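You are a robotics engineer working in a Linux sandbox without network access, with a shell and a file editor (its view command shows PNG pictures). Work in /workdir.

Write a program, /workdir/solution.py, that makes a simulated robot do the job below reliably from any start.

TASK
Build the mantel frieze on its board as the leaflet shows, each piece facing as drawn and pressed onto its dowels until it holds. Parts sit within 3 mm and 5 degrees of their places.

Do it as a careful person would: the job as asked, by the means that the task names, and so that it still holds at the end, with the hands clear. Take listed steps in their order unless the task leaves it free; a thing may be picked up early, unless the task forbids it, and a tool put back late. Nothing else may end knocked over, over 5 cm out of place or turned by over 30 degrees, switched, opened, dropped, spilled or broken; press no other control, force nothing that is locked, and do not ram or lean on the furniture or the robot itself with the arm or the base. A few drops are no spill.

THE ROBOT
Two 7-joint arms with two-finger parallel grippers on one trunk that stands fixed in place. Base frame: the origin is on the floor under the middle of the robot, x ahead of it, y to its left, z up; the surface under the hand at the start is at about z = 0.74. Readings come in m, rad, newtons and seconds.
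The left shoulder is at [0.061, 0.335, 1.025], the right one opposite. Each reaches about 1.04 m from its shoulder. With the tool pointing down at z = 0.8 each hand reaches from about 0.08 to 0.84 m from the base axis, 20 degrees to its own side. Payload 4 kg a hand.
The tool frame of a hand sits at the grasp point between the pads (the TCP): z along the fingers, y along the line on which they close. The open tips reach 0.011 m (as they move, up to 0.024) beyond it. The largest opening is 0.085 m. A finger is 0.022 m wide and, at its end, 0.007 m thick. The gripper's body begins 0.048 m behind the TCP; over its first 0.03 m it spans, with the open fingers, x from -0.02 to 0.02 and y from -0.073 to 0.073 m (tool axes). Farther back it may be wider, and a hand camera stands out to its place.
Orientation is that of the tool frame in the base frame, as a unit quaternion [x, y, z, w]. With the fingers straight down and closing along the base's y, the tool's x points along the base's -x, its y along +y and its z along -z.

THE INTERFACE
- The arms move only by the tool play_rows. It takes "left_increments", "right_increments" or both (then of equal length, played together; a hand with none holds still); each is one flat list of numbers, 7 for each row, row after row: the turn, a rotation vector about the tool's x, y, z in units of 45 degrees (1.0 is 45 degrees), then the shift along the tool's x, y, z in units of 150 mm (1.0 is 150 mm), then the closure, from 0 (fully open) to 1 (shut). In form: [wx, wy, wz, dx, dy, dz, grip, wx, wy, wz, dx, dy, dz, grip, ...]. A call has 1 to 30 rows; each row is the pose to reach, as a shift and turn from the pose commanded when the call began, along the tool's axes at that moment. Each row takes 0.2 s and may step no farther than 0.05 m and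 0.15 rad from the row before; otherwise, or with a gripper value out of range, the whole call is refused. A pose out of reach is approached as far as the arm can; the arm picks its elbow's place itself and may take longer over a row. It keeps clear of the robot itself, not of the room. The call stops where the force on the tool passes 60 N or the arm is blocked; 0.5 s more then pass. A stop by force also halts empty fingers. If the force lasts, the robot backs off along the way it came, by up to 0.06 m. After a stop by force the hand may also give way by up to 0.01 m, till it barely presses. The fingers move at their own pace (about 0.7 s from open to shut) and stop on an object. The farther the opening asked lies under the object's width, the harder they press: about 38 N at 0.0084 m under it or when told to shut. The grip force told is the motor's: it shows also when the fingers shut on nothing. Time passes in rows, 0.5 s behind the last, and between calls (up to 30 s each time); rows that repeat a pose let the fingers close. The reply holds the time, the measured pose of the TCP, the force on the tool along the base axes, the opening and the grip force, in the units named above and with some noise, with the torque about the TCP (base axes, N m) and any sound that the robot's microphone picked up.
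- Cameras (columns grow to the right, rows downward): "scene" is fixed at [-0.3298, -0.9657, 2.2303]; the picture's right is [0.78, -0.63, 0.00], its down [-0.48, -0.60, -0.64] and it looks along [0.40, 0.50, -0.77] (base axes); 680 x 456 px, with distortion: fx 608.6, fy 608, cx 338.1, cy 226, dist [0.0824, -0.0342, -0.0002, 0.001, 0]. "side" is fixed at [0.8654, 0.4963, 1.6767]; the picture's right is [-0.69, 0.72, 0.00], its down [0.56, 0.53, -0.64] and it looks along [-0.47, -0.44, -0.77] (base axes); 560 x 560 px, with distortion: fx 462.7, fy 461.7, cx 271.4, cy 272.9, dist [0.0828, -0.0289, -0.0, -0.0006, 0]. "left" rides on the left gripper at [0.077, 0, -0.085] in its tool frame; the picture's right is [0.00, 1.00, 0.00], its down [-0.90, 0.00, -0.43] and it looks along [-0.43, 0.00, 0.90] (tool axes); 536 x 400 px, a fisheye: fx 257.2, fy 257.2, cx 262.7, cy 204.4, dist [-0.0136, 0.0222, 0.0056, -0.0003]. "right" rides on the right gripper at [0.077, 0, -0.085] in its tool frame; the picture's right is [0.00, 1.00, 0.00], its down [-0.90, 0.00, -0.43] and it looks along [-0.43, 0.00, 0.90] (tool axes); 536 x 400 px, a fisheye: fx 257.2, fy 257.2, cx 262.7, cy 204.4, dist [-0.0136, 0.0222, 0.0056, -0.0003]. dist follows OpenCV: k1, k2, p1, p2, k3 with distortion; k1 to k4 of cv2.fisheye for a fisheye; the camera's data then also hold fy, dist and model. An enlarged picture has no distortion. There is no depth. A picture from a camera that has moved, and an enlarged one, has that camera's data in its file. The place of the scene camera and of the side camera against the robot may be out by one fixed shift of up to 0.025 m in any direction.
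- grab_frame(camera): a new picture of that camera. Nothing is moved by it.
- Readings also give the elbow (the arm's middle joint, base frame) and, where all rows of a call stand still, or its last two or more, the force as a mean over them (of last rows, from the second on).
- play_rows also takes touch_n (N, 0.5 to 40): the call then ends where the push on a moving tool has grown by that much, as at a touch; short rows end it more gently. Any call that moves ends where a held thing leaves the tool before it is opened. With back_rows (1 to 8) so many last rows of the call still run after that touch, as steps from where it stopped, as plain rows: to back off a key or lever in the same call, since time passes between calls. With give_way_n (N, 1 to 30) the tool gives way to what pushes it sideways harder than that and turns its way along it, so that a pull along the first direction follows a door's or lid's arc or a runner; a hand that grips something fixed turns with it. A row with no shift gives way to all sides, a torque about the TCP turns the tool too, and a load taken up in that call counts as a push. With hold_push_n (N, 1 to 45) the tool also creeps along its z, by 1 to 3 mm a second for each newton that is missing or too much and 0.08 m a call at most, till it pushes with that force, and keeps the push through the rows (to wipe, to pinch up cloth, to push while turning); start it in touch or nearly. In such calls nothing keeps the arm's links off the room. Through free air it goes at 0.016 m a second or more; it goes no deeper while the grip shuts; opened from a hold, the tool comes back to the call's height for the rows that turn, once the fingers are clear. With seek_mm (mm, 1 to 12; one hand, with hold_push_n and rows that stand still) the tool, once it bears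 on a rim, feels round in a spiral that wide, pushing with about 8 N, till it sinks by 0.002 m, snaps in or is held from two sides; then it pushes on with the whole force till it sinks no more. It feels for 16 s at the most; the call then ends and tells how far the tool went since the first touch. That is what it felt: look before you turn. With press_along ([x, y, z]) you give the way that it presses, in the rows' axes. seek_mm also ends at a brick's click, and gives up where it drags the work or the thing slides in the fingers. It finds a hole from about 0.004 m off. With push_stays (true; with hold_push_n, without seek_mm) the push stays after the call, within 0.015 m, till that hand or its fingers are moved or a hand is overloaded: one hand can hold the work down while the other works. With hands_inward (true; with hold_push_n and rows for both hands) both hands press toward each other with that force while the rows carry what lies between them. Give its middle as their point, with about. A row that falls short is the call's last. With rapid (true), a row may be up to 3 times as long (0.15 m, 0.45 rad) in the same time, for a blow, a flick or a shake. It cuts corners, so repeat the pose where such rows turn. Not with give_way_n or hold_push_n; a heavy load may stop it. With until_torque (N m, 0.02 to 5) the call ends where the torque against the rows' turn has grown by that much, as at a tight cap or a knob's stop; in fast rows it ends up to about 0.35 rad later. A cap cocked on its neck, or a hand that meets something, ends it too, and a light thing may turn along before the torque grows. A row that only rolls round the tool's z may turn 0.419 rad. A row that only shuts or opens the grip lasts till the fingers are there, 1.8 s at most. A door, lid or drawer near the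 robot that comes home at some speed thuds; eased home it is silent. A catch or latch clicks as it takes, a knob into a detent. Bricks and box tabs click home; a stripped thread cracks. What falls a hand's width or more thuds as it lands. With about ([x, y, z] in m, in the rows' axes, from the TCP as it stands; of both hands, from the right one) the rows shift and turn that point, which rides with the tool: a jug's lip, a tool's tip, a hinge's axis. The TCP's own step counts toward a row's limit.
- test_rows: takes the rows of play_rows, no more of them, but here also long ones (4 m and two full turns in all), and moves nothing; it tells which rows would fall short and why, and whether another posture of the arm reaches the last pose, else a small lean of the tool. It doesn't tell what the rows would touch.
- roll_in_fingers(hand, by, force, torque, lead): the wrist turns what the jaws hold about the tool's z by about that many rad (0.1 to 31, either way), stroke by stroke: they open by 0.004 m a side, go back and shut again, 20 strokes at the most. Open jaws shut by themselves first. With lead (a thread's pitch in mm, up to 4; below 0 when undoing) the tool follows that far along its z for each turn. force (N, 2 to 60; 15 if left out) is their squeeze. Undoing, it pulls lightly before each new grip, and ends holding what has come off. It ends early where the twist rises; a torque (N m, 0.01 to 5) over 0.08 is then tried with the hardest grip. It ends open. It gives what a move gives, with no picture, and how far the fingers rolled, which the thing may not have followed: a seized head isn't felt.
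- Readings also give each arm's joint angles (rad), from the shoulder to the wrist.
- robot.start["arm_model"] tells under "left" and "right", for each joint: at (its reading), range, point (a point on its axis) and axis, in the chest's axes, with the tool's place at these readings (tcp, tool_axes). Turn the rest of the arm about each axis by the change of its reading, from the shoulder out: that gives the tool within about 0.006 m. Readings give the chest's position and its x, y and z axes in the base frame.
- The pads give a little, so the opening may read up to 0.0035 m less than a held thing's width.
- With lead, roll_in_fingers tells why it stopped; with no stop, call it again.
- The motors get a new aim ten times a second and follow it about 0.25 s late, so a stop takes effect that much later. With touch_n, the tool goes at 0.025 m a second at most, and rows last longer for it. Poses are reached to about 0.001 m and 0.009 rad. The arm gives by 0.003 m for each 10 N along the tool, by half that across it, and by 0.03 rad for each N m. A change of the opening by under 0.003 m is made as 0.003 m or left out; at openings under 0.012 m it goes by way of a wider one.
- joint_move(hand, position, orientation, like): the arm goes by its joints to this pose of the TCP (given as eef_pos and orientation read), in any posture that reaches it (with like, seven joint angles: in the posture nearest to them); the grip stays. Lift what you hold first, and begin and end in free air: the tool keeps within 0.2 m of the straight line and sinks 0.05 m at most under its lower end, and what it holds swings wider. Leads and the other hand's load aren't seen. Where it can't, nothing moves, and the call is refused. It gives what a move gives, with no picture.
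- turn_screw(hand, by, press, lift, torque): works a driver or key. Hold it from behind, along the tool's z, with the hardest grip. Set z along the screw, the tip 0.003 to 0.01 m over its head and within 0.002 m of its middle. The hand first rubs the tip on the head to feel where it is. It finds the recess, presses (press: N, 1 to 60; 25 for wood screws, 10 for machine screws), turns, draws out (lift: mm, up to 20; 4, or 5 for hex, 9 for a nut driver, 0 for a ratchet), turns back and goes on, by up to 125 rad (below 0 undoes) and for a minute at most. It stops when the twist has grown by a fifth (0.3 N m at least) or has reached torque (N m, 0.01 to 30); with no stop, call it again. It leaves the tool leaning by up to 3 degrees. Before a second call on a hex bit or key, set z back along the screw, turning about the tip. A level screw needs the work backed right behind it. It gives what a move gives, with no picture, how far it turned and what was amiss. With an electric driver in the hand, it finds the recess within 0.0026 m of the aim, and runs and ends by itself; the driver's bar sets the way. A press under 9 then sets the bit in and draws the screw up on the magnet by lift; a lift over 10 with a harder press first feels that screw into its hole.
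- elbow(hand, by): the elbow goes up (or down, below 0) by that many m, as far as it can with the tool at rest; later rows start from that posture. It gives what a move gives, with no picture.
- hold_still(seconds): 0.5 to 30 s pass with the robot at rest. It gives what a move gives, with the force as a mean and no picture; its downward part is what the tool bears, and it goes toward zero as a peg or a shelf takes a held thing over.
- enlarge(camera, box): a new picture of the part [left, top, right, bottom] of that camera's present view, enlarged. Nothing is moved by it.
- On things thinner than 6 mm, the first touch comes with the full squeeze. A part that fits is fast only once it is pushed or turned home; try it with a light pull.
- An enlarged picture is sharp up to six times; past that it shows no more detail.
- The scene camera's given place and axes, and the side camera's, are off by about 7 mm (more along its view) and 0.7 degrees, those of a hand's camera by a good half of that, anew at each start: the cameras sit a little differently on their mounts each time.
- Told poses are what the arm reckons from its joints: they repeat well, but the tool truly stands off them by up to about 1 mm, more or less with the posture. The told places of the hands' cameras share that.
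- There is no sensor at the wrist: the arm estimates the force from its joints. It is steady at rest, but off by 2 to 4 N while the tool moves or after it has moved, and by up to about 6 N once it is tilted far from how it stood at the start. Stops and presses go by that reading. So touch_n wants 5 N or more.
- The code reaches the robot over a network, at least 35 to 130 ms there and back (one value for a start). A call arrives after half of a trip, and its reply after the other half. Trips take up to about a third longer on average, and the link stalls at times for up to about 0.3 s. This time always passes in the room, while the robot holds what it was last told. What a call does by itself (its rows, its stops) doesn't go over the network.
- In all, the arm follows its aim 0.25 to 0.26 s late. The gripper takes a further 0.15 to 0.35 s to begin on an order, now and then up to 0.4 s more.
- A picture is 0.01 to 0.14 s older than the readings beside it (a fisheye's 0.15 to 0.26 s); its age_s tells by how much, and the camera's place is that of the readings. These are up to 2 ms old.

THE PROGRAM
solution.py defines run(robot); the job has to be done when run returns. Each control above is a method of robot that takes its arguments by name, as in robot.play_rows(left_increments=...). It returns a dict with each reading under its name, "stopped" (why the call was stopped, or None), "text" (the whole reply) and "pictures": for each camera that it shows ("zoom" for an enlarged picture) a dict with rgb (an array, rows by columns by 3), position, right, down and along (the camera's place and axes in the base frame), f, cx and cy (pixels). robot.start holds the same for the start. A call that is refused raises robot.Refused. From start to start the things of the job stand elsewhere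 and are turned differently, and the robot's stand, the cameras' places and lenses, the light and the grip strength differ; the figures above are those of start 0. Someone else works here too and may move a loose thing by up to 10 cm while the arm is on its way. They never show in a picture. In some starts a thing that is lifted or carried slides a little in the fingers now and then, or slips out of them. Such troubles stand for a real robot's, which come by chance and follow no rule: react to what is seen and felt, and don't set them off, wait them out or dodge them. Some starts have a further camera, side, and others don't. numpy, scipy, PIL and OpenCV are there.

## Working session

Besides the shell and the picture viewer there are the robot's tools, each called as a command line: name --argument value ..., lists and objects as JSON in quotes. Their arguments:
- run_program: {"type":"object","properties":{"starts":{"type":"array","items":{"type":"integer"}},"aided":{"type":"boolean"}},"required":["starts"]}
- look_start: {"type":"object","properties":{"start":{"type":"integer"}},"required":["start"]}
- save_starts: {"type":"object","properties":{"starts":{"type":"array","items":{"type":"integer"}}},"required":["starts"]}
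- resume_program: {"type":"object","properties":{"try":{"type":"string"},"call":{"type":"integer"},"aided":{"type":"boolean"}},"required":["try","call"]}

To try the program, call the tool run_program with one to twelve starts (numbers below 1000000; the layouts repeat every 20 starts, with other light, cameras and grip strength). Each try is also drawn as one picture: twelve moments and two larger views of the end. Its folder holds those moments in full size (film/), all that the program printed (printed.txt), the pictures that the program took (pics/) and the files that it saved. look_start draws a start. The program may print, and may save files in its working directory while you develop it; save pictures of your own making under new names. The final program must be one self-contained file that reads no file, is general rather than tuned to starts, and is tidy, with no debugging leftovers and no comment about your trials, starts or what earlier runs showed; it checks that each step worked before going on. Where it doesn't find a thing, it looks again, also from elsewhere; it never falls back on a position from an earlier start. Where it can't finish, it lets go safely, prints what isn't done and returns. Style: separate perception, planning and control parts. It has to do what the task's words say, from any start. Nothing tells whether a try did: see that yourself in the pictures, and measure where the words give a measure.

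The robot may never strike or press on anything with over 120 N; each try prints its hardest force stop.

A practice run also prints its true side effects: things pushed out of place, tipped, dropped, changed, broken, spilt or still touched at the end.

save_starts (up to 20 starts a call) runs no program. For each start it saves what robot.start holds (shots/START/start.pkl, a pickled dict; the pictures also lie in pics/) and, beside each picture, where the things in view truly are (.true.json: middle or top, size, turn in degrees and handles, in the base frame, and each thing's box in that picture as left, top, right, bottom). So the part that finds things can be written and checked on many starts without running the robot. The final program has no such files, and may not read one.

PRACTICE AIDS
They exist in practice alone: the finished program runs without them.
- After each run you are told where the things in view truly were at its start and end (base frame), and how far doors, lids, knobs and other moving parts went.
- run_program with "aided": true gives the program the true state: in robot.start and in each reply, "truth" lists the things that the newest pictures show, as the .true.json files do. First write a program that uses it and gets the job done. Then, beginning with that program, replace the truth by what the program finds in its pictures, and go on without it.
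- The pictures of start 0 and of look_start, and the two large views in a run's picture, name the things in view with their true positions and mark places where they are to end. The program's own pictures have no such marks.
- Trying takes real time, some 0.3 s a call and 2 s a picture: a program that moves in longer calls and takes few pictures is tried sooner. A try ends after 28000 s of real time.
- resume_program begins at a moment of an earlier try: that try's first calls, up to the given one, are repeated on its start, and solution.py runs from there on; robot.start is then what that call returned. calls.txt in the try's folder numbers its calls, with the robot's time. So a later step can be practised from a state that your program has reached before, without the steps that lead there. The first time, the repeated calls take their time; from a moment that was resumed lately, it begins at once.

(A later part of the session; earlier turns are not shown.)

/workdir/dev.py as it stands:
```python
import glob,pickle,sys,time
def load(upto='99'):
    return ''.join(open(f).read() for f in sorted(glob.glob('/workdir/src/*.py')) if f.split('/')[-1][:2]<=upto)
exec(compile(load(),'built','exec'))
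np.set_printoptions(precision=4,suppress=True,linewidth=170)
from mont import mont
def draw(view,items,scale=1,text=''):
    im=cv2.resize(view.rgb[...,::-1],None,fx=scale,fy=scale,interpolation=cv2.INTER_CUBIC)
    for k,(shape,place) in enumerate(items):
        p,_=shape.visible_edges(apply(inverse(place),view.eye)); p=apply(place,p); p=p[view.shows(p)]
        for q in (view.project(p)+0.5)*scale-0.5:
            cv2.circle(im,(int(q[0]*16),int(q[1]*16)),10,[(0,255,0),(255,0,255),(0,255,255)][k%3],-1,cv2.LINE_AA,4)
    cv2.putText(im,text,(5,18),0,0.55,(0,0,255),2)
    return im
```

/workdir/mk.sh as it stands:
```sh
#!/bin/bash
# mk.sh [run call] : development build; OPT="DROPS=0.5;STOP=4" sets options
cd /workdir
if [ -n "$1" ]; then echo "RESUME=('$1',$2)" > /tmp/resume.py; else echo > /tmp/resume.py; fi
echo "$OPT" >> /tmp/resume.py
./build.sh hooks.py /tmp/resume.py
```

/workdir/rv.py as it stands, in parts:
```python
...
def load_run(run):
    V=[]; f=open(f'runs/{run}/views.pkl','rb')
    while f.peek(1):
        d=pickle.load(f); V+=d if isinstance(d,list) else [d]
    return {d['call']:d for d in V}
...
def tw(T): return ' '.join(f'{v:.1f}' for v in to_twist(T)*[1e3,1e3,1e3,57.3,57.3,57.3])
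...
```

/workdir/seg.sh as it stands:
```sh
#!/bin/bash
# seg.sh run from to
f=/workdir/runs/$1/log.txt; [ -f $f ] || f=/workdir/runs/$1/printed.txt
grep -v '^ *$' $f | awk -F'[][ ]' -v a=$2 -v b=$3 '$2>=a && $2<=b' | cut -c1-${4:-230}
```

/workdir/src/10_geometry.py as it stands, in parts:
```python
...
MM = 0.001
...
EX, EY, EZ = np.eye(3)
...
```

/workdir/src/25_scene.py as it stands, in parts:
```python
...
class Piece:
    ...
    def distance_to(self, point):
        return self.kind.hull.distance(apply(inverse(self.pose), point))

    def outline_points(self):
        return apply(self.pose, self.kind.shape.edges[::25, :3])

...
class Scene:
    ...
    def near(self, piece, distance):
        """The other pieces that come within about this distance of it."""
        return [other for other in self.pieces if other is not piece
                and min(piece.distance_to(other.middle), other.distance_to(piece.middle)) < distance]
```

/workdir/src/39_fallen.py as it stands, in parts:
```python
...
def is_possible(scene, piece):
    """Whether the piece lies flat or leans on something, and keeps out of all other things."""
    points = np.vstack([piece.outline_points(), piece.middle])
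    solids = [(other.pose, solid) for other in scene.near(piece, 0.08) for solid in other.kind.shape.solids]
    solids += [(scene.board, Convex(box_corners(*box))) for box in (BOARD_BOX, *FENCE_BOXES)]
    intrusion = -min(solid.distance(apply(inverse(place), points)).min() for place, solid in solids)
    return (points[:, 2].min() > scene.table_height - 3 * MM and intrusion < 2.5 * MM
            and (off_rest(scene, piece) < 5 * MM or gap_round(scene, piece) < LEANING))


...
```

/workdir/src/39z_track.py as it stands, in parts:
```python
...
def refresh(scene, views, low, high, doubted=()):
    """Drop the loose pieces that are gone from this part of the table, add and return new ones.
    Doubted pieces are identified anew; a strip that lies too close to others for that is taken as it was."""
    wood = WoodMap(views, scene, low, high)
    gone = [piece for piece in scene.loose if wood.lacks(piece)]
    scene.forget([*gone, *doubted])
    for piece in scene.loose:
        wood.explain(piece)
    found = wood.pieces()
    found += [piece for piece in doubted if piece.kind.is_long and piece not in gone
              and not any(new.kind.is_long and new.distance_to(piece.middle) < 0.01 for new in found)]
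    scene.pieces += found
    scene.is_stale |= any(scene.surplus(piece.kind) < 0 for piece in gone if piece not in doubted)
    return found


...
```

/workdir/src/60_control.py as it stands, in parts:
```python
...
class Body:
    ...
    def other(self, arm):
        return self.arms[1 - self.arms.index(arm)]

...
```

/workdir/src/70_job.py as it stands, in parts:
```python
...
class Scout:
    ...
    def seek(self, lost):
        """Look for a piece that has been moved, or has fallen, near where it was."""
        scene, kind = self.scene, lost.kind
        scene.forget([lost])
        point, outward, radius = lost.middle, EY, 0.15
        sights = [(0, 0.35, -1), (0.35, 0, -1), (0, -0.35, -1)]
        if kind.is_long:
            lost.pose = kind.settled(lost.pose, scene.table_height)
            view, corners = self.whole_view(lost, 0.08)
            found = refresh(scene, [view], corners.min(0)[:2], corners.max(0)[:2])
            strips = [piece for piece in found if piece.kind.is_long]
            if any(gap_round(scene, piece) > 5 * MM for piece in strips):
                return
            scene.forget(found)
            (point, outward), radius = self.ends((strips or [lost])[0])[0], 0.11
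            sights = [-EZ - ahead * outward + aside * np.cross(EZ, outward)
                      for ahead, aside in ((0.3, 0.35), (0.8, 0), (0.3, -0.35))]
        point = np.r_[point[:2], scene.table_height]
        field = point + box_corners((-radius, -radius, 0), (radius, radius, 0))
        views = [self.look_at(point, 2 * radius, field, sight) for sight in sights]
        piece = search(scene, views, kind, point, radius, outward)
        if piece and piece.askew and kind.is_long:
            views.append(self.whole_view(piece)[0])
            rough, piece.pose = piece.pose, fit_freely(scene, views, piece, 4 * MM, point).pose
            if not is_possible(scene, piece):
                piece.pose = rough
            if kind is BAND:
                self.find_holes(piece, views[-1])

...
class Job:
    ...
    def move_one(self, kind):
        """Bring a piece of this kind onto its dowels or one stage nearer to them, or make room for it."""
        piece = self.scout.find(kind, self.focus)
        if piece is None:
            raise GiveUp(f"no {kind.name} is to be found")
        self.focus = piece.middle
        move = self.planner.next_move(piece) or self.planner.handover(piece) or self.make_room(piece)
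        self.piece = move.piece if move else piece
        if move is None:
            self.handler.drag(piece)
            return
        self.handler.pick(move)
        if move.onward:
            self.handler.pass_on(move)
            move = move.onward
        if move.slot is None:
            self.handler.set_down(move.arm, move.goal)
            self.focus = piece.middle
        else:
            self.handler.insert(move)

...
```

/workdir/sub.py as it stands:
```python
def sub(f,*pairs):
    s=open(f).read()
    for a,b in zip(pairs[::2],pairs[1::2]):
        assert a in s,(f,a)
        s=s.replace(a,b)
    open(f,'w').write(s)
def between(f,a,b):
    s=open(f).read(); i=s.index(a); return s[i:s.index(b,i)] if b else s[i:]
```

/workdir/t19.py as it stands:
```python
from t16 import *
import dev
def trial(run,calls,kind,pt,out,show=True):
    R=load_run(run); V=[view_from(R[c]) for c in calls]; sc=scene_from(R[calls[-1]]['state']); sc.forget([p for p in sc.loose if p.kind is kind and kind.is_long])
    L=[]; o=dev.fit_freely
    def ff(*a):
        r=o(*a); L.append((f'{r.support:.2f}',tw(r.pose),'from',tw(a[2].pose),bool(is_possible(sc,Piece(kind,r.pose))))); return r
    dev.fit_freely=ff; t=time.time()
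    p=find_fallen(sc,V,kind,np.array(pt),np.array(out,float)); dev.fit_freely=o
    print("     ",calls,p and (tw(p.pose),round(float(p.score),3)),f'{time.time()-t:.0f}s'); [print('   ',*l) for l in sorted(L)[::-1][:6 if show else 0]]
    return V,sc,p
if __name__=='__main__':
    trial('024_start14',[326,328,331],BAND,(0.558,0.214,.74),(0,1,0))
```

```bash
cd /workdir; ./seg.sh 035_start65 299 1100 200 | head -80
```

```text
[299 628s 171] == checkpoint dark band
[299 628s 172] HANDOVER dark0(0.382,-0.013,1) 0.42 ASKEW z0.775 up[-0.52  0.    0.86] None
[301 632s 174] refresh [0, 0, 1, 4, 1, 4, 1] corn0(0.408,0.022,1) 1.86
[303 638s 177] profile corn0(0.408,0.022,1) 1.86 share 1.00
[303 638s 177] ASIDE corn0(0.408,0.022,1) 1.86 None
[308 651s 182] refresh [0, 0, 1, 4, 1, 4, 1] roun0(0.366,0.001,-0) 0.47
[313 664s 187] profile roun0(0.363,-0.000,0) 0.47 share 1.00
[313 664s 187] ASIDE roun0(0.363,-0.000,0) 0.47 None
[317 675s 191] refresh [0, 0, 1, 4, 1, 4, 1] toot0(0.375,-0.262,-167) 0.15
[317 675s 192] ASIDE toot0(0.375,-0.262,-167) 0.15 ('right', array([ 0.582, -0.461,  0.74 ]), 180)
[319 682s 194] track False 0.04 -0.8 3.4 0.0 0.0 0.0 2.1
[319 682s 194] SETBACK the toothed strip is not where it was
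[326 696s 201] refresh [0, 0, 1, 4, 1, 4, 1] toot0(0.399,-0.310,-171) 0.21
[326 696s 201] SEARCH [321, 324, 326] 3 (0.375, -0.262, 0.74) (0.0, 1.0, 0.0) -> None
[326 696s 201] == checkpoint dark band
[331 713s 207] refresh [0, 0, 1, 5, 1, 4, 1] dark1(0.384,-0.028,0) 0.72, toot3(0.375,0.196,-146) 0.10
[340 735s 226]   window [ 0.3861 -0.2433  0.7647] 0.84 0.717 375.8 -13.5 764.4 0.0 31.7 0.4
[340 735s 226] SEARCH [336, 338, 340] 2 (0.386, -0.243, 0.74) (0.01, -1.0, -0.0) -> dark0(0.382,-0.013,0) 0.72 ASKEW z0.774 up[-0.53  0.    0.85]
[345 762s 232] holes 345 True dark0(0.382,-0.013,0) 0.72 ASKEW z0.774 up[-0.53  0.    0.85] was dark0(0.382,-0.013,0) 0.72 ASKEW z0.774 up[-0.53  0.    0.85]
[345 762s 233] HANDOVER dark0(0.382,-0.013,0) 0.72 ASKEW z0.774 up[-0.53  0.    0.85] None
[347 764s 234] refresh [0, 0, 1, 4, 1, 4, 1] corn0(0.408,0.022,1) 1.80
[349 770s 237] profile corn0(0.408,0.021,1) 1.80 share 1.00
[349 770s 237] ASIDE corn0(0.408,0.021,1) 1.80 None
[353 782s 242] refresh [0, 0, 1, 4, 1, 4, 1] roun0(0.363,-0.000,0) 0.47
[358 796s 246] profile roun0(0.363,0.000,0) 0.47 share 1.00
[358 796s 246] ASIDE roun0(0.363,0.000,0) 0.47 None
[358 796s 246] DRAG dark0(0.382,-0.013,0) 0.72 ASKEW z0.774 up[-0.53  0.    0.85] ('left', '375.1 -13.4 812.4 -0.0 -170.0 -0.0', '-0.1 -30.0 0.0 0.0 0.0 0.0')
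[363 812s 250]   dragged  802.7:1,-2,1
[363 812s 250] == checkpoint dark band
[365 815s 253] refresh [0, 0, 1, 4, 1, 4, 1] dark1(0.383,-0.013,1) 0.69
[374 839s 272]   window [0.3804 0.202  0.7647] 0.87 0.163 389.4 -12.3 747.2 127.2 0.5 -127.2
[374 839s 272] SEARCH [367, 372, 374] 2 (0.38, 0.202, 0.74) (-0.01, 1.0, 0.0) -> None
[398 921s 302] refresh [0, 0, 0, 4, 1, 4, 1] 
[401 935s 305] refresh [0, 0, 0, 4, 1, 4, 1] 
[410 956s 322]   window [0.6002 0.2142 0.7647] None
[410 956s 322] SEARCH [405, 407, 410] 2 (0.6, 0.214, 0.74) (0.0, 1.0, 0.0) -> None
[415 979s 328] refresh [0, 0, 0, 4, 1, 4, 1] 
[424 1000s 346]   window [0.5002 0.2144 0.7647] None
[424 1000s 346] SEARCH [419, 421, 424] 2 (0.5, 0.214, 0.74) (0.0, 1.0, 0.0) -> None
[429 1026s 353] refresh [0, 0, 1, 4, 1, 4, 1] dark1(0.382,-0.013,-180) 1.16
[437 1046s 371]   window [0.3798 0.2024 0.7647] 0.81 0.404 361.3 -0.4 738.8 0.6 -0.1 -179.3
[437 1046s 371] SEARCH [433, 435, 437] 2 (0.38, 0.202, 0.74) (-0.01, 1.0, -0.0) -> dark0(0.361,-0.000,-179) 0.40
[442 1072s 378] refresh [0, 0, 2, 4, 1, 4, 1] dark1(0.383,-0.046,-180) 0.15, dark0(0.361,-0.000,-179) 0.40
[447 1087s 382] profile roun0(0.361,-0.000,0) 0.40 share 1.00
[452 1100s 387] refresh [0, 0, 1, 4, 2, 4, 1] dark1(0.383,-0.013,0) 0.60
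[457 1113s 390] profile dark1(0.380,-0.013,-179) 0.60 share 0.97
[457 1113s 390] holes 452 False dark1(0.380,-0.013,-179) 0.60 was dark1(0.380,-0.013,-179) 0.60
[462 1125s 394] holes 462 False dark1(0.380,-0.013,-179) 0.60 was dark1(0.380,-0.013,-179) 0.60
[467 1136s 397] holes 467 False dark1(0.380,-0.013,-179) 0.60 was dark1(0.380,-0.013,-179) 0.60
[471 1147s 400] holes 471 False dark1(0.380,-0.013,-179) 0.60 was dark1(0.380,-0.013,-179) 0.60
[473 1151s 401] holes 473 False dark1(0.380,-0.013,-179) 0.60 was dark1(0.380,-0.013,-179) 0.60
[473 1151s 401] HANDOVER dark1(0.380,-0.013,-179) 0.60 None
[478 1167s 406] refresh [0, 0, 1, 4, 2, 4, 1] roun0(0.363,0.000,0) 0.47
[483 1180s 409] profile roun0(0.359,0.000,-0) 0.47 share 1.00
[483 1180s 410] ASIDE roun0(0.359,0.000,-0) 0.47 None
[488 1194s 413] refresh [0, 0, 1, 4, 2, 4, 1] roun0(0.361,-0.000,0) 0.40
[493 1207s 417] profile roun0(0.361,0.000,0) 0.40 share 1.00
[493 1207s 417] ASIDE roun0(0.361,0.000,0) 0.40 None
[498 1220s 422] refresh [0, 0, 1, 4, 2, 4, 1] corn0(0.407,0.021,0) 1.71
[503 1233s 425] profile corn0(0.407,0.021,0) 1.71 share 1.00
[503 1233s 426] ASIDE corn0(0.407,0.021,0) 1.71 ('left', array([0.512, 0.349, 0.74 ]), 60)
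[506 1240s 428] track True 0.88 -0.3 -1.9 0.4 -0.0 -0.0 0.1
[510 1246s 430]   picked w29.9 [ 1.5 -1.  -4. ]
[512 1251s 433]   held 0.54 slide -0.0 0.1 0.4 0.1 -0.3 -0.0 | at -121.2 349.5 15.9 0.4 0.2 59.9 | 
[514 1254s 434]   release 
[516 1257s 435] == checkpoint dark band
[520 1268s 439] refresh [0, 0, 1, 4, 2, 4, 1] dark1(0.380,-0.013,-179) 0.63
[523 1275s 441] profile dark1(0.380,-0.013,-179) 0.63 share 1.00
[523 1275s 441] holes 520 False dark1(0.380,-0.013,-179) 0.63 was dark1(0.380,-0.013,-179) 0.63
[528 1288s 444] holes 528 True dark1(0.380,-0.013,1) 0.63 was dark1(0.380,-0.013,-179) 0.63
[528 1288s 445] HANDOVER dark1(0.380,-0.013,1) 0.63 None
[533 1301s 448] refresh [0, 0, 1, 4, 2, 4, 1] roun0(0.359,0.000,-0) 0.47
[538 1315s 452] profile roun0(0.357,-0.000,0) 0.47 share 1.00
[538 1315s 452] ASIDE roun0(0.357,-0.000,0) 0.47 None
[543 1330s 456] refresh [0, 0, 1, 4, 2, 4, 1] roun0(0.361,0.000,0) 0.40
[548 1344s 460] profile roun0(0.361,0.000,0) 0.40 share 1.00
[548 1344s 460] ASIDE roun0(0.361,0.000,0) 0.40 None
[548 1344s 462] DRAG dark1(0.380,-0.013,1) 0.63 ('left', '386.5 -12.7 779.5 0.0 170.0 0.0', '30.0 -0.1 0.0 0.0 0.0 0.0')
[554 1365s 467]    ! stopped in row 5 (left hand): touch None
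[556 1368s 468]   dragged  779.6:-2,-2,6
```

```bash
cd /workdir; cat > ed1.py <<'E'
from sub import *
sub('src/39z_track.py',between('src/39z_track.py','    found += [piece for piece in doubted','    scene.pieces += found'),'''    for piece in doubted:
        strips = [other for other in scene.loose + found if other.kind.is_long]
        is_taken = any(other.distance_to(piece.middle) < 3 * MM for other in strips)
        if piece.kind.is_long and piece not in gone and not is_taken:
            found.append(piece)
''')
sub('src/39_fallen.py','''    points = np.vstack([piece.outline_points(), piece.middle])
    solids = [(other.pose, solid) for other in scene.near(piece, 0.08) for solid in other.kind.shape.solids]
''','''    points, others = np.vstack([piece.outline_points(), piece.middle]), scene.near(piece, 0.08)
    solids = [(other.pose, solid) for other in others for solid in other.kind.shape.solids]
''','''intrusion < 2.5 * MM
''','''intrusion < 2.5 * MM
            and all(other.distance_to(piece.middle) > 0 for other in others)
''')
sub('src/70_job.py','''        point, outward, radius = lost.middle, EY, 0.15
''','''        point, outward, radius, strips = lost.middle, EY, 0.15, []
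''','''        if piece and piece.askew and kind.is_long:
''','''        if piece is None:
            scene.pieces += strips
        elif piece.askew and kind.is_long:
''')
E
python3 ed1.py; awk 'length>110' src/*.py; OPT="DROPS=1;STOP=8;TIMES=3;ROLL=(0,70);WHEN=(0.1,0.7)" ./mk.sh 032_start65 263
```

```text
(no output)
```

resume_program --try "032_start65" --call 263

```text
start 65: the program ran to its end; ended at 1398 s after 301 calls; force stops 0; side effects: none; picture: runs/036_start65/film.png
truly, at the start (base frame, m): grooved block middle [0.747, 0.282, 0.748], turned -104.0 degrees; grooved block middle [0.397, 0.438, 0.748], turned 137.0 degrees; grooved block middle [0.44, 0.294, 0.748], turned -109.0 degrees; grooved block middle [0.547, 0.474, 0.748], turned 141.0 degrees; round rosette middle [0.283, 0.28, 0.747], turned -55.0 degrees; round rosette middle [0.3, 0.365, 0.747], turned 135.0 degrees; round rosette middle [0.707, 0.4, 0.747], turned 140.0 degrees; dark flat band middle [0.332, -0.018, 0.751], turned -90.0 degrees; toothed strip middle [0.375, -0.262, 0.748], turned 103.0 degrees; toothed strip middle [0.509, -0.332, 0.748], turned -89.0 degrees; toothed strip middle [0.562, -0.365, 0.748], turned 167.0 degrees; toothed strip middle [0.414, -0.497, 0.748], turned -168.0 degrees; rounded moulding middle [0.366, 0.0, 0.753], turned -90.0 degrees; tall block middle [0.488, -0.474, 0.747], turned -69.0 degrees; tall block middle [0.334, -0.336, 0.747], turned 133.0 degrees; tall block middle [0.718, -0.4, 0.747], turned 177.0 degrees
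truly, at the end (base frame, m): grooved block middle [0.552, -0.181, 0.767], turned -90.0 degrees; grooved block middle [0.552, 0.059, 0.767], turned -90.0 degrees; grooved block middle [0.552, 0.179, 0.767], turned -90.0 degrees; grooved block middle [0.552, -0.061, 0.767], turned -90.0 degrees; round rosette middle [0.552, -0.121, 0.765], turned -16.0 degrees; round rosette middle [0.552, -0.001, 0.765], turned -15.0 degrees; round rosette middle [0.552, 0.119, 0.765], turned 171.0 degrees; dark flat band middle [0.502, 0.161, 0.79], turned 43.0 degrees; toothed strip middle [0.399, -0.311, 0.748], turned 99.0 degrees; toothed strip middle [0.509, -0.332, 0.748], turned -89.0 degrees; toothed strip middle [0.562, -0.365, 0.748], turned 167.0 degrees; toothed strip middle [0.414, -0.497, 0.748], turned -168.0 degrees; rounded moulding middle [0.366, 0.0, 0.753], turned -90.0 degrees; tall block middle [0.488, -0.474, 0.747], turned -69.0 degrees; tall block middle [0.334, -0.336, 0.747], turned 133.0 degrees; tall block middle [0.718, -0.4, 0.747], turned 177.0 degrees
522s END 7 hold; [(282, 'dark band slipped out'), (283, 'gap -129'), (309, 'toothed strip is not where it was'), (334, 'drag'), (359, 'TEST DROP dark'), (387, 'drag'), (457, 'TEST DROP dark'), (495, 'survey'), (563, 'survey'), (563, 'GIVEUP', 'no dark band is to be found')] slides [] stuck []
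```

```bash
cd /workdir; ./seg.sh 036_start65 263 2100 170 | grep -v 'held\|track\|picked\|release\|both hold\|touch None' | head -120
```

```text
[263 525s 149] == checkpoint dark band
[268 540s 155] refresh [0, 0, 1, 4, 1, 4, 1] dark0(0.333,-0.017,-180) 0.84
[271 549s 159] profile dark0(0.333,-0.017,-180) 0.84 share 1.00
[271 549s 159] holes 268 True dark0(0.333,-0.017,-180) 0.84 was dark0(0.333,-0.017,-180) 0.84
[271 549s 159] MOVE dark band right w14 tilt 8/7 to [ 0.51  -0.001  0.758] slot q [-1.033  0.309 -0.326]
[282 574s 168] SETBACK the dark band slipped out of the fingers
[283 575s 168]    ROUTE gap [-129 -129 -121 -112 -102  -89  -70  -47  -21   10   10   10   10   10   10   10   10   10   10   10   10   10   10   10   10   10   10   10  
[288 590s 174] refresh [0, 0, 1, 4, 1, 4, 1] dark0(0.342,-0.014,-179) 0.65
[288 590s 174] == checkpoint dark band
[290 593s 177] refresh [0, 0, 1, 4, 1, 4, 1] dark0(0.342,-0.014,-179) 0.86
[293 601s 179] profile dark0(0.342,-0.014,-179) 0.86 share 1.00
[293 601s 179] holes 290 True dark0(0.342,-0.014,-179) 0.86 was dark0(0.342,-0.014,-179) 0.86
[293 601s 180] HANDOVER dark0(0.342,-0.014,-179) 0.86 None
[298 614s 185] refresh [0, 0, 1, 4, 1, 4, 1] roun0(0.367,0.000,180) 0.39
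[303 628s 190] profile roun0(0.366,0.000,-0) 0.39 share 1.00
[303 628s 191] ASIDE roun0(0.366,0.000,-0) 0.39 None
[307 639s 195] refresh [0, 0, 1, 4, 1, 4, 1] toot0(0.375,-0.262,-167) 0.15
[307 639s 196] ASIDE toot0(0.375,-0.262,-167) 0.15 ('right', array([ 0.417, -0.386,  0.74 ]), 180)
[309 646s 199] SETBACK the toothed strip is not where it was
[316 660s 206] refresh [0, 0, 1, 4, 1, 4, 1] toot0(0.399,-0.310,-171) 0.21
[316 660s 206] SEARCH [311, 314, 316] 3 (0.375, -0.262, 0.74) (0.0, 1.0, 0.0) -> None
[316 660s 206] == checkpoint dark band
[321 678s 212] refresh [0, 0, 1, 4, 1, 4, 1] dark0(0.342,-0.014,-179) 0.84
[324 685s 215] profile dark0(0.342,-0.014,-179) 0.84 share 1.00
[324 685s 215] holes 321 True dark0(0.342,-0.014,-179) 0.84 was dark0(0.342,-0.014,-179) 0.84
[324 685s 215] HANDOVER dark0(0.342,-0.014,-179) 0.84 None
[329 699s 220] refresh [0, 0, 1, 4, 1, 4, 1] roun0(0.367,0.000,-0) 0.41
[334 712s 224] profile roun0(0.367,0.000,-0) 0.41 share 1.00
[334 712s 224] ASIDE roun0(0.367,0.000,-0) 0.41 None
[334 712s 226] DRAG dark0(0.342,-0.014,-179) 0.84 ('left', '335.0 -14.2 787.5 -0.0 -170.0 -0.0', '-29.9 52.0 0.0 0.0 0.0 0.0')
[339 728s 231]   dragged  787.6:2,-5,7
[339 728s 231] == checkpoint dark band
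[341 731s 233] refresh [0, 0, 1, 4, 1, 4, 1] dark0(0.311,0.037,-179) 0.50
[345 746s 238] profile dark0(0.311,0.037,-179) 0.50 share 1.00
[345 746s 238] holes 341 True dark0(0.311,0.037,-179) 0.50 was dark0(0.311,0.037,-179) 0.50
[345 746s 238] MOVE dark band right w14 tilt 0/0 to [ 0.51  -0.001  0.758] slot q [-0.962  0.3   -0.23 ]
[359 778s 249] SETBACK TEST DROP dark
[364 792s 254] refresh [0, 0, 1, 4, 1, 4, 1] dark1(0.331,0.037,-180) 0.85
[364 792s 254] == checkpoint dark band
[366 795s 256] refresh [0, 0, 1, 4, 1, 4, 1] dark1(0.331,0.037,0) 0.73
[369 802s 258] profile dark1(0.331,0.037,1) 0.73 share 1.00
[369 802s 258] holes 366 False dark1(0.331,0.037,1) 0.73 was dark1(0.331,0.037,1) 0.73
[374 814s 262] holes 374 False dark1(0.331,0.037,1) 0.73 was dark1(0.331,0.037,1) 0.73
[378 825s 265] holes 378 True dark1(0.331,0.037,1) 0.73 was dark1(0.331,0.037,1) 0.73
[378 825s 265] HANDOVER dark1(0.331,0.037,1) 0.73 None
[382 837s 269] refresh [0, 0, 1, 4, 1, 4, 1] roun0(0.367,0.000,-0) 0.44
[387 851s 273] profile roun0(0.367,0.000,-0) 0.44 share 1.00
[387 851s 274] ASIDE roun0(0.367,0.000,-0) 0.44 None
[387 851s 275] DRAG dark1(0.331,0.037,1) 0.73 ('right', '330.7 37.5 777.9 0.0 180.0 0.0', '-26.0 15.0 0.0 0.0 0.0 0.0')
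[396 875s 282]   dragged  777.8:2,-1,6
[396 875s 282] == checkpoint dark band
[398 878s 284] refresh [0, 0, 1, 4, 1, 4, 1] dark1(0.306,0.051,-1) 0.73
[403 892s 289] profile dark1(0.306,0.051,-1) 0.73 share 1.00
[403 892s 289] holes 398 False dark1(0.306,0.051,-1) 0.73 was dark1(0.306,0.051,-1) 0.73
[408 904s 293] holes 408 True dark1(0.306,0.051,-1) 0.73 was dark1(0.306,0.051,-1) 0.73
[408 904s 305] HANDOVER dark1(0.306,0.051,-1) 0.73 ('right', 'w22/14', '524.0 -7.1 902.3 -50.5 21.7 98.1', 'holds', '-20.2 21.8 11.0 72.7 63.7 63.7', '|', '-0.0 -20.3 28.
[435 978s 335] == checkpoint dark band
[438 984s 338] refresh [0, 0, 1, 4, 1, 4, 1] dark0(0.484,0.362,60) 0.75
[443 1003s 343] profile dark0(0.483,0.362,59) 0.75 share 1.00
[443 1003s 343] holes 438 True dark0(0.483,0.362,59) 0.75 was dark0(0.483,0.362,59) 0.75
[443 1003s 343] MOVE dark band left w14 tilt 0/0 to [ 0.51  -0.001  0.758] slot q [-1.644  0.911 -0.003]
[457 1034s 352] SETBACK TEST DROP dark
[460 1040s 357] refresh [4, 0, 0, 4, 1, 4, 1] groo3(0.625,0.280,-134) 0.19, groo2(0.356,0.030,38) 0.16, groo3(0.456,0.117,46) 0.16, groo3(0.585,0.243,-132) 0.16
[468 1063s 374]   window [0.3242 0.0329 0.7647] 0.49 0.151 532.6 179.3 791.4 -47.4 -96.4 -26.3
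[468 1063s 374] SEARCH [464, 466, 468] 2 (0.324, 0.033, 0.74) (-0.8, -0.59, -0.0) -> None
[468 1063s 374] == checkpoint dark band
[495 1157s 409] refresh [0, 0, 0, 4, 1, 4, 1] 
[498 1171s 413] refresh [1, 0, 0, 4, 1, 4, 1] groo2(0.590,0.237,-142) 0.08
[507 1192s 431]   window [0.6002 0.2142 0.7647] 0.25 0.038 418.7 46.3 783.0 -55.8 23.2 133.8
[507 1192s 431] SEARCH [502, 504, 507] 2 (0.6, 0.214, 0.74) (0.0, 1.0, 0.0) -> None
[512 1216s 438] refresh [0, 0, 0, 6, 1, 4, 1] toot0(0.440,0.127,131) 0.11, toot0(0.573,0.238,130) 0.10
[521 1238s 456]   window [0.5002 0.2144 0.7647] 0.33 0.128 400.6 59.8 787.2 70.6 -28.0 129.5
[521 1238s 456] SEARCH [516, 518, 521] 2 (0.5, 0.214, 0.74) (0.0, 1.0, 0.0) -> None
[526 1262s 463] refresh [1, 0, 0, 5, 1, 4, 1] groo3(0.447,0.113,37) 0.18, toot0(0.352,0.035,131) 0.10
[536 1293s 487]   window [0.4002 0.2146 0.7647] 0.26 0.037 360.1 19.2 804.4 41.2 -9.8 136.5
[536 1293s 487] SEARCH [530, 532, 536] 2 (0.4, 0.215, 0.74) (0.0, 1.0, 0.0) -> None
[563 1388s 520] refresh [0, 0, 0, 4, 1, 4, 1] 
[563 1388s 520] GIVEUP no dark band is to be found
```

```bash
cd /workdir; python3 rv.py 036_start65 "[460,464,466,468,498,512]"; ./seg.sh 036_start65 276 290 400
```

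```text
[276 564s 164] track True 0.57 -0.4 -1.9 -0.0 0.0 0.0 -0.3
[280 571s 166]   picked w14.0 [ 1.7 -0.7 -0.8]
[282 574s 168]    ! stopped in row 8 (right hand): the held thing left the tool; the commanded pose is now the measured one None
[282 574s 168] SETBACK the dark band slipped out of the fingers
[283 575s 168]    ROUTE gap [-129 -129 -121 -112 -102  -89  -70  -47  -21   10   10   10   10   10   10   10   10   10   10   10   10   10   10   10   10   10   10   10   10]
[288 590s 174] refresh [0, 0, 1, 4, 1, 4, 1] dark0(0.342,-0.014,-179) 0.65
[288 590s 174] == checkpoint dark band
[290 593s 177] refresh [0, 0, 1, 4, 1, 4, 1] dark0(0.342,-0.014,-179) 0.86
```

View /workdir/v/a.png

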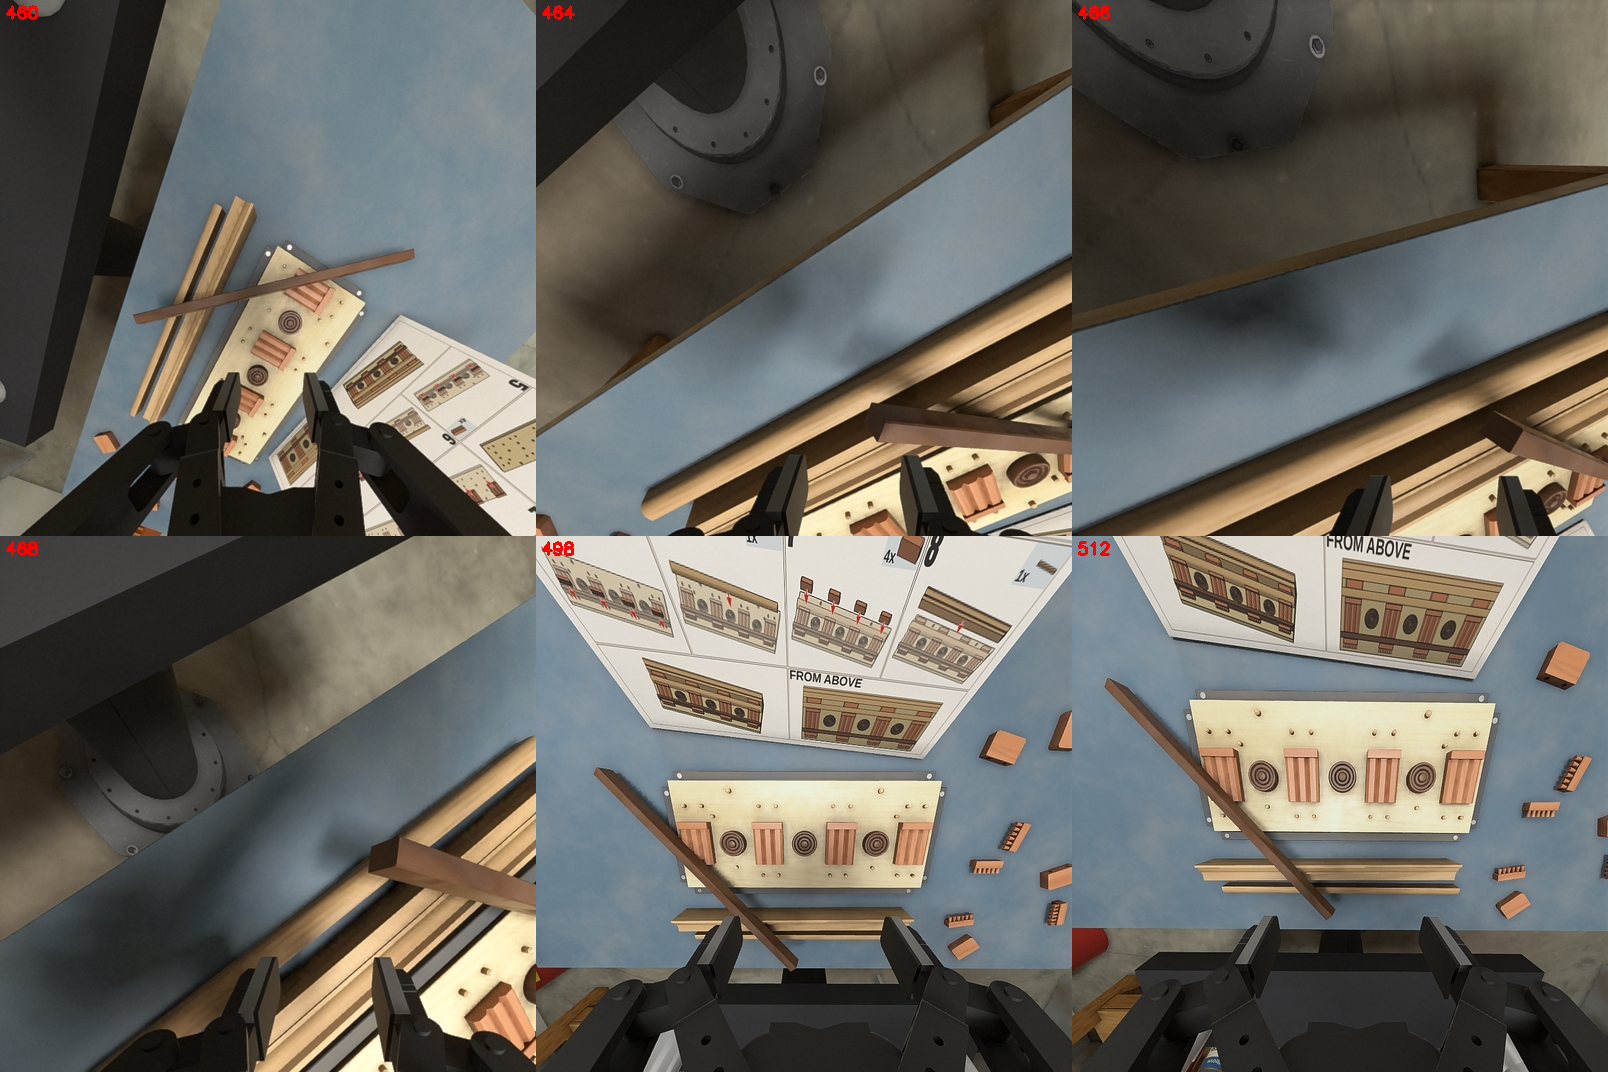

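```bash
cd /workdir; sed -n 278,288p runs/036_start65/calls.txt | cut -c1-200; for r in runs/0[2-3]*; do [ -f $r/log.txt ] && grep -H 'slipped' $r/log.txt | cut -c1-140; done; python3 - <<'E'
from rv import *
R=load_run('036_start65')
for c in (276,288):
    for a in R[c]['state']['arms']: print(c,a['name'],tw(a['pose']),'|',tw(a['aim']))
E
```

```text
278 568.1 s play_rows
279 569.4 s play_rows
280 570.6 s play_rows
281 571.8 s play_rows
282 574.1 s play_rows
283 575.0 s play_rows
284 579.8 s play_rows
285 582.6 s play_rows
286 587.5 s play_rows
287 590.1 s play_rows
288 590.2 s enlarge
runs/028_start31/log.txt:[353 691s 326] SETBACK the toothed strip slipped out of the fingers
runs/030_start37/log.txt:[337 682s 355] SETBACK the toothed strip slipped out of the fingers
runs/031_start46/log.txt:[252 550s 312] SETBACK the rosette slipped out of the fingers
runs/031_start47/log.txt:[244 497s 303] SETBACK the rosette slipped out of the fingers
runs/031_start47/log.txt:[617 1220s 707] SETBACK the tall block slipped out of the fingers
runs/031_start47/log.txt:[689 1369s 798] SETBACK the tall block slipped out of the fingers
runs/032_start61/log.txt:[61 179s 199] SETBACK the grooved block slipped out of the fingers
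runs/032_start61/log.txt:[168 387s 349] SETBACK the grooved block slipped out of the fingers
runs/032_start61/log.txt:[202 472s 386] SETBACK the grooved block slipped out of the fingers
runs/032_start64/log.txt:[95 250s 237] SETBACK the grooved block slipped out of the fingers
runs/032_start64/log.txt:[306 600s 418] SETBACK the dark band slipped out of the fingers
runs/032_start64/log.txt:[612 1168s 765] SETBACK the tall block slipped out of the fingers
runs/032_start65/log.txt:[281 570s 401] SETBACK the dark band slipped out of the fingers
runs/032_start70/log.txt:[445 886s 576] SETBACK the toothed strip slipped out of the fingers
runs/032_start70/log.txt:[687 1350s 928] SETBACK the tall block slipped out of the fingers
runs/032_start71/log.txt:[63 193s 199] SETBACK the grooved block slipped out of the fingers
runs/032_start71/log.txt:[81 226s 224] SETBACK the grooved block slipped out of the fingers
runs/036_start65/log.txt:[282 574s 168] SETBACK the dark band slipped out of the fingers
276 left 349.5 618.7 999.6 179.9 0.0 0.4 | 349.5 618.9 999.8 -180.0 0.0 -0.3
276 right 333.9 -12.7 814.3 122.6 123.8 -8.0 | 333.3 -13.0 814.4 122.8 123.9 -8.0
288 left 268.7 -14.7 1008.4 179.7 -0.4 11.2 | 268.9 -15.0 1008.2 179.7 -0.1 11.1
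288 right 349.9 -620.2 999.9 -179.9 -0.4 -0.4 | 350.0 -620.0 1000.0 -180.0 -0.1 -0.1
```

```bash
cd /workdir; cat t22.py; grep -H 'SEARCH' runs/0*/log.txt | grep '\] [246] (' | cut -c1-190
```

```text
from t19 import *
import re
for f in sorted(glob.glob('runs/0*/printed.txt')):
    run=f.split('/')[1]
    if len(sys.argv)>1 and not re.search(sys.argv[1],run): continue
    L=open(f).read().split('\n'); n=0
    for i,l in enumerate(L):
        m=re.search(r'SEARCH (\[.*?\]) (\d) (\(.*?\)) (\(.*?\)) -> (.*)',l)
        if m and any('window' in x for x in L[i-3:i]):
            n+=1
            if n>3: break
            print(run,m[5],'|',[x for x in L[i-3:i] if 'window' in x][-1].split(']')[-1])
            try: V,sc,p=trial(run,eval(m[1]),LEAFLET_ORDER[int(m[2])],eval(m[3]),eval(m[4]),False)
            except Exception as e: print(repr(e))
runs/032_start65/log.txt:[295 604s 435] SEARCH [289, 293, 295] 2 (0.444, -0.223, 0.74) (0.0, -1.0, -0.0) -> dark0(0.382,-0.013,1) 0.42 ASKEW z0.775 up[-0.52  0.    0.86]
runs/032_start65/log.txt:[330 708s 510] SEARCH [326, 328, 330] 2 (0.377, 0.203, 0.74) (-0.01, 1.0, -0.0) -> None
runs/032_start65/log.txt:[366 830s 584] SEARCH [361, 363, 366] 2 (0.6, 0.214, 0.74) (0.0, 1.0, 0.0) -> None
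runs/032_start65/log.txt:[380 877s 629] SEARCH [375, 377, 380] 2 (0.5, 0.214, 0.74) (0.0, 1.0, 0.0) -> None
runs/032_start65/log.txt:[393 926s 690] SEARCH [389, 391, 393] 2 (0.377, 0.203, 0.74) (-0.01, 1.0, -0.0) -> dark1(0.381,-0.013,180) 0.53 ASKEW z0.772 up[-0.54 -0.01 -0.84]
runs/032_start65/log.txt:[423 1022s 763] SEARCH [419, 421, 423] 2 (0.355, 0.298, 0.74) (-0.0, 1.0, -0.0) -> None
runs/035_start65/log.txt:[340 735s 226] SEARCH [336, 338, 340] 2 (0.386, -0.243, 0.74) (0.01, -1.0, -0.0) -> dark0(0.382,-0.013,0) 0.72 ASKEW z0.774 up[-0.53  0.    0.85]
runs/035_start65/log.txt:[374 839s 272] SEARCH [367, 372, 374] 2 (0.38, 0.202, 0.74) (-0.01, 1.0, 0.0) -> None
runs/035_start65/log.txt:[410 956s 322] SEARCH [405, 407, 410] 2 (0.6, 0.214, 0.74) (0.0, 1.0, 0.0) -> None
runs/035_start65/log.txt:[424 1000s 346] SEARCH [419, 421, 424] 2 (0.5, 0.214, 0.74) (0.0, 1.0, 0.0) -> None
runs/035_start65/log.txt:[437 1046s 371] SEARCH [433, 435, 437] 2 (0.38, 0.202, 0.74) (-0.01, 1.0, -0.0) -> dark0(0.361,-0.000,-179) 0.40
runs/036_start65/log.txt:[468 1063s 374] SEARCH [464, 466, 468] 2 (0.324, 0.033, 0.74) (-0.8, -0.59, -0.0) -> None
runs/036_start65/log.txt:[507 1192s 431] SEARCH [502, 504, 507] 2 (0.6, 0.214, 0.74) (0.0, 1.0, 0.0) -> None
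runs/036_start65/log.txt:[521 1238s 456] SEARCH [516, 518, 521] 2 (0.5, 0.214, 0.74) (0.0, 1.0, 0.0) -> None
runs/036_start65/log.txt:[536 1293s 487] SEARCH [530, 532, 536] 2 (0.4, 0.215, 0.74) (0.0, 1.0, 0.0) -> None
```

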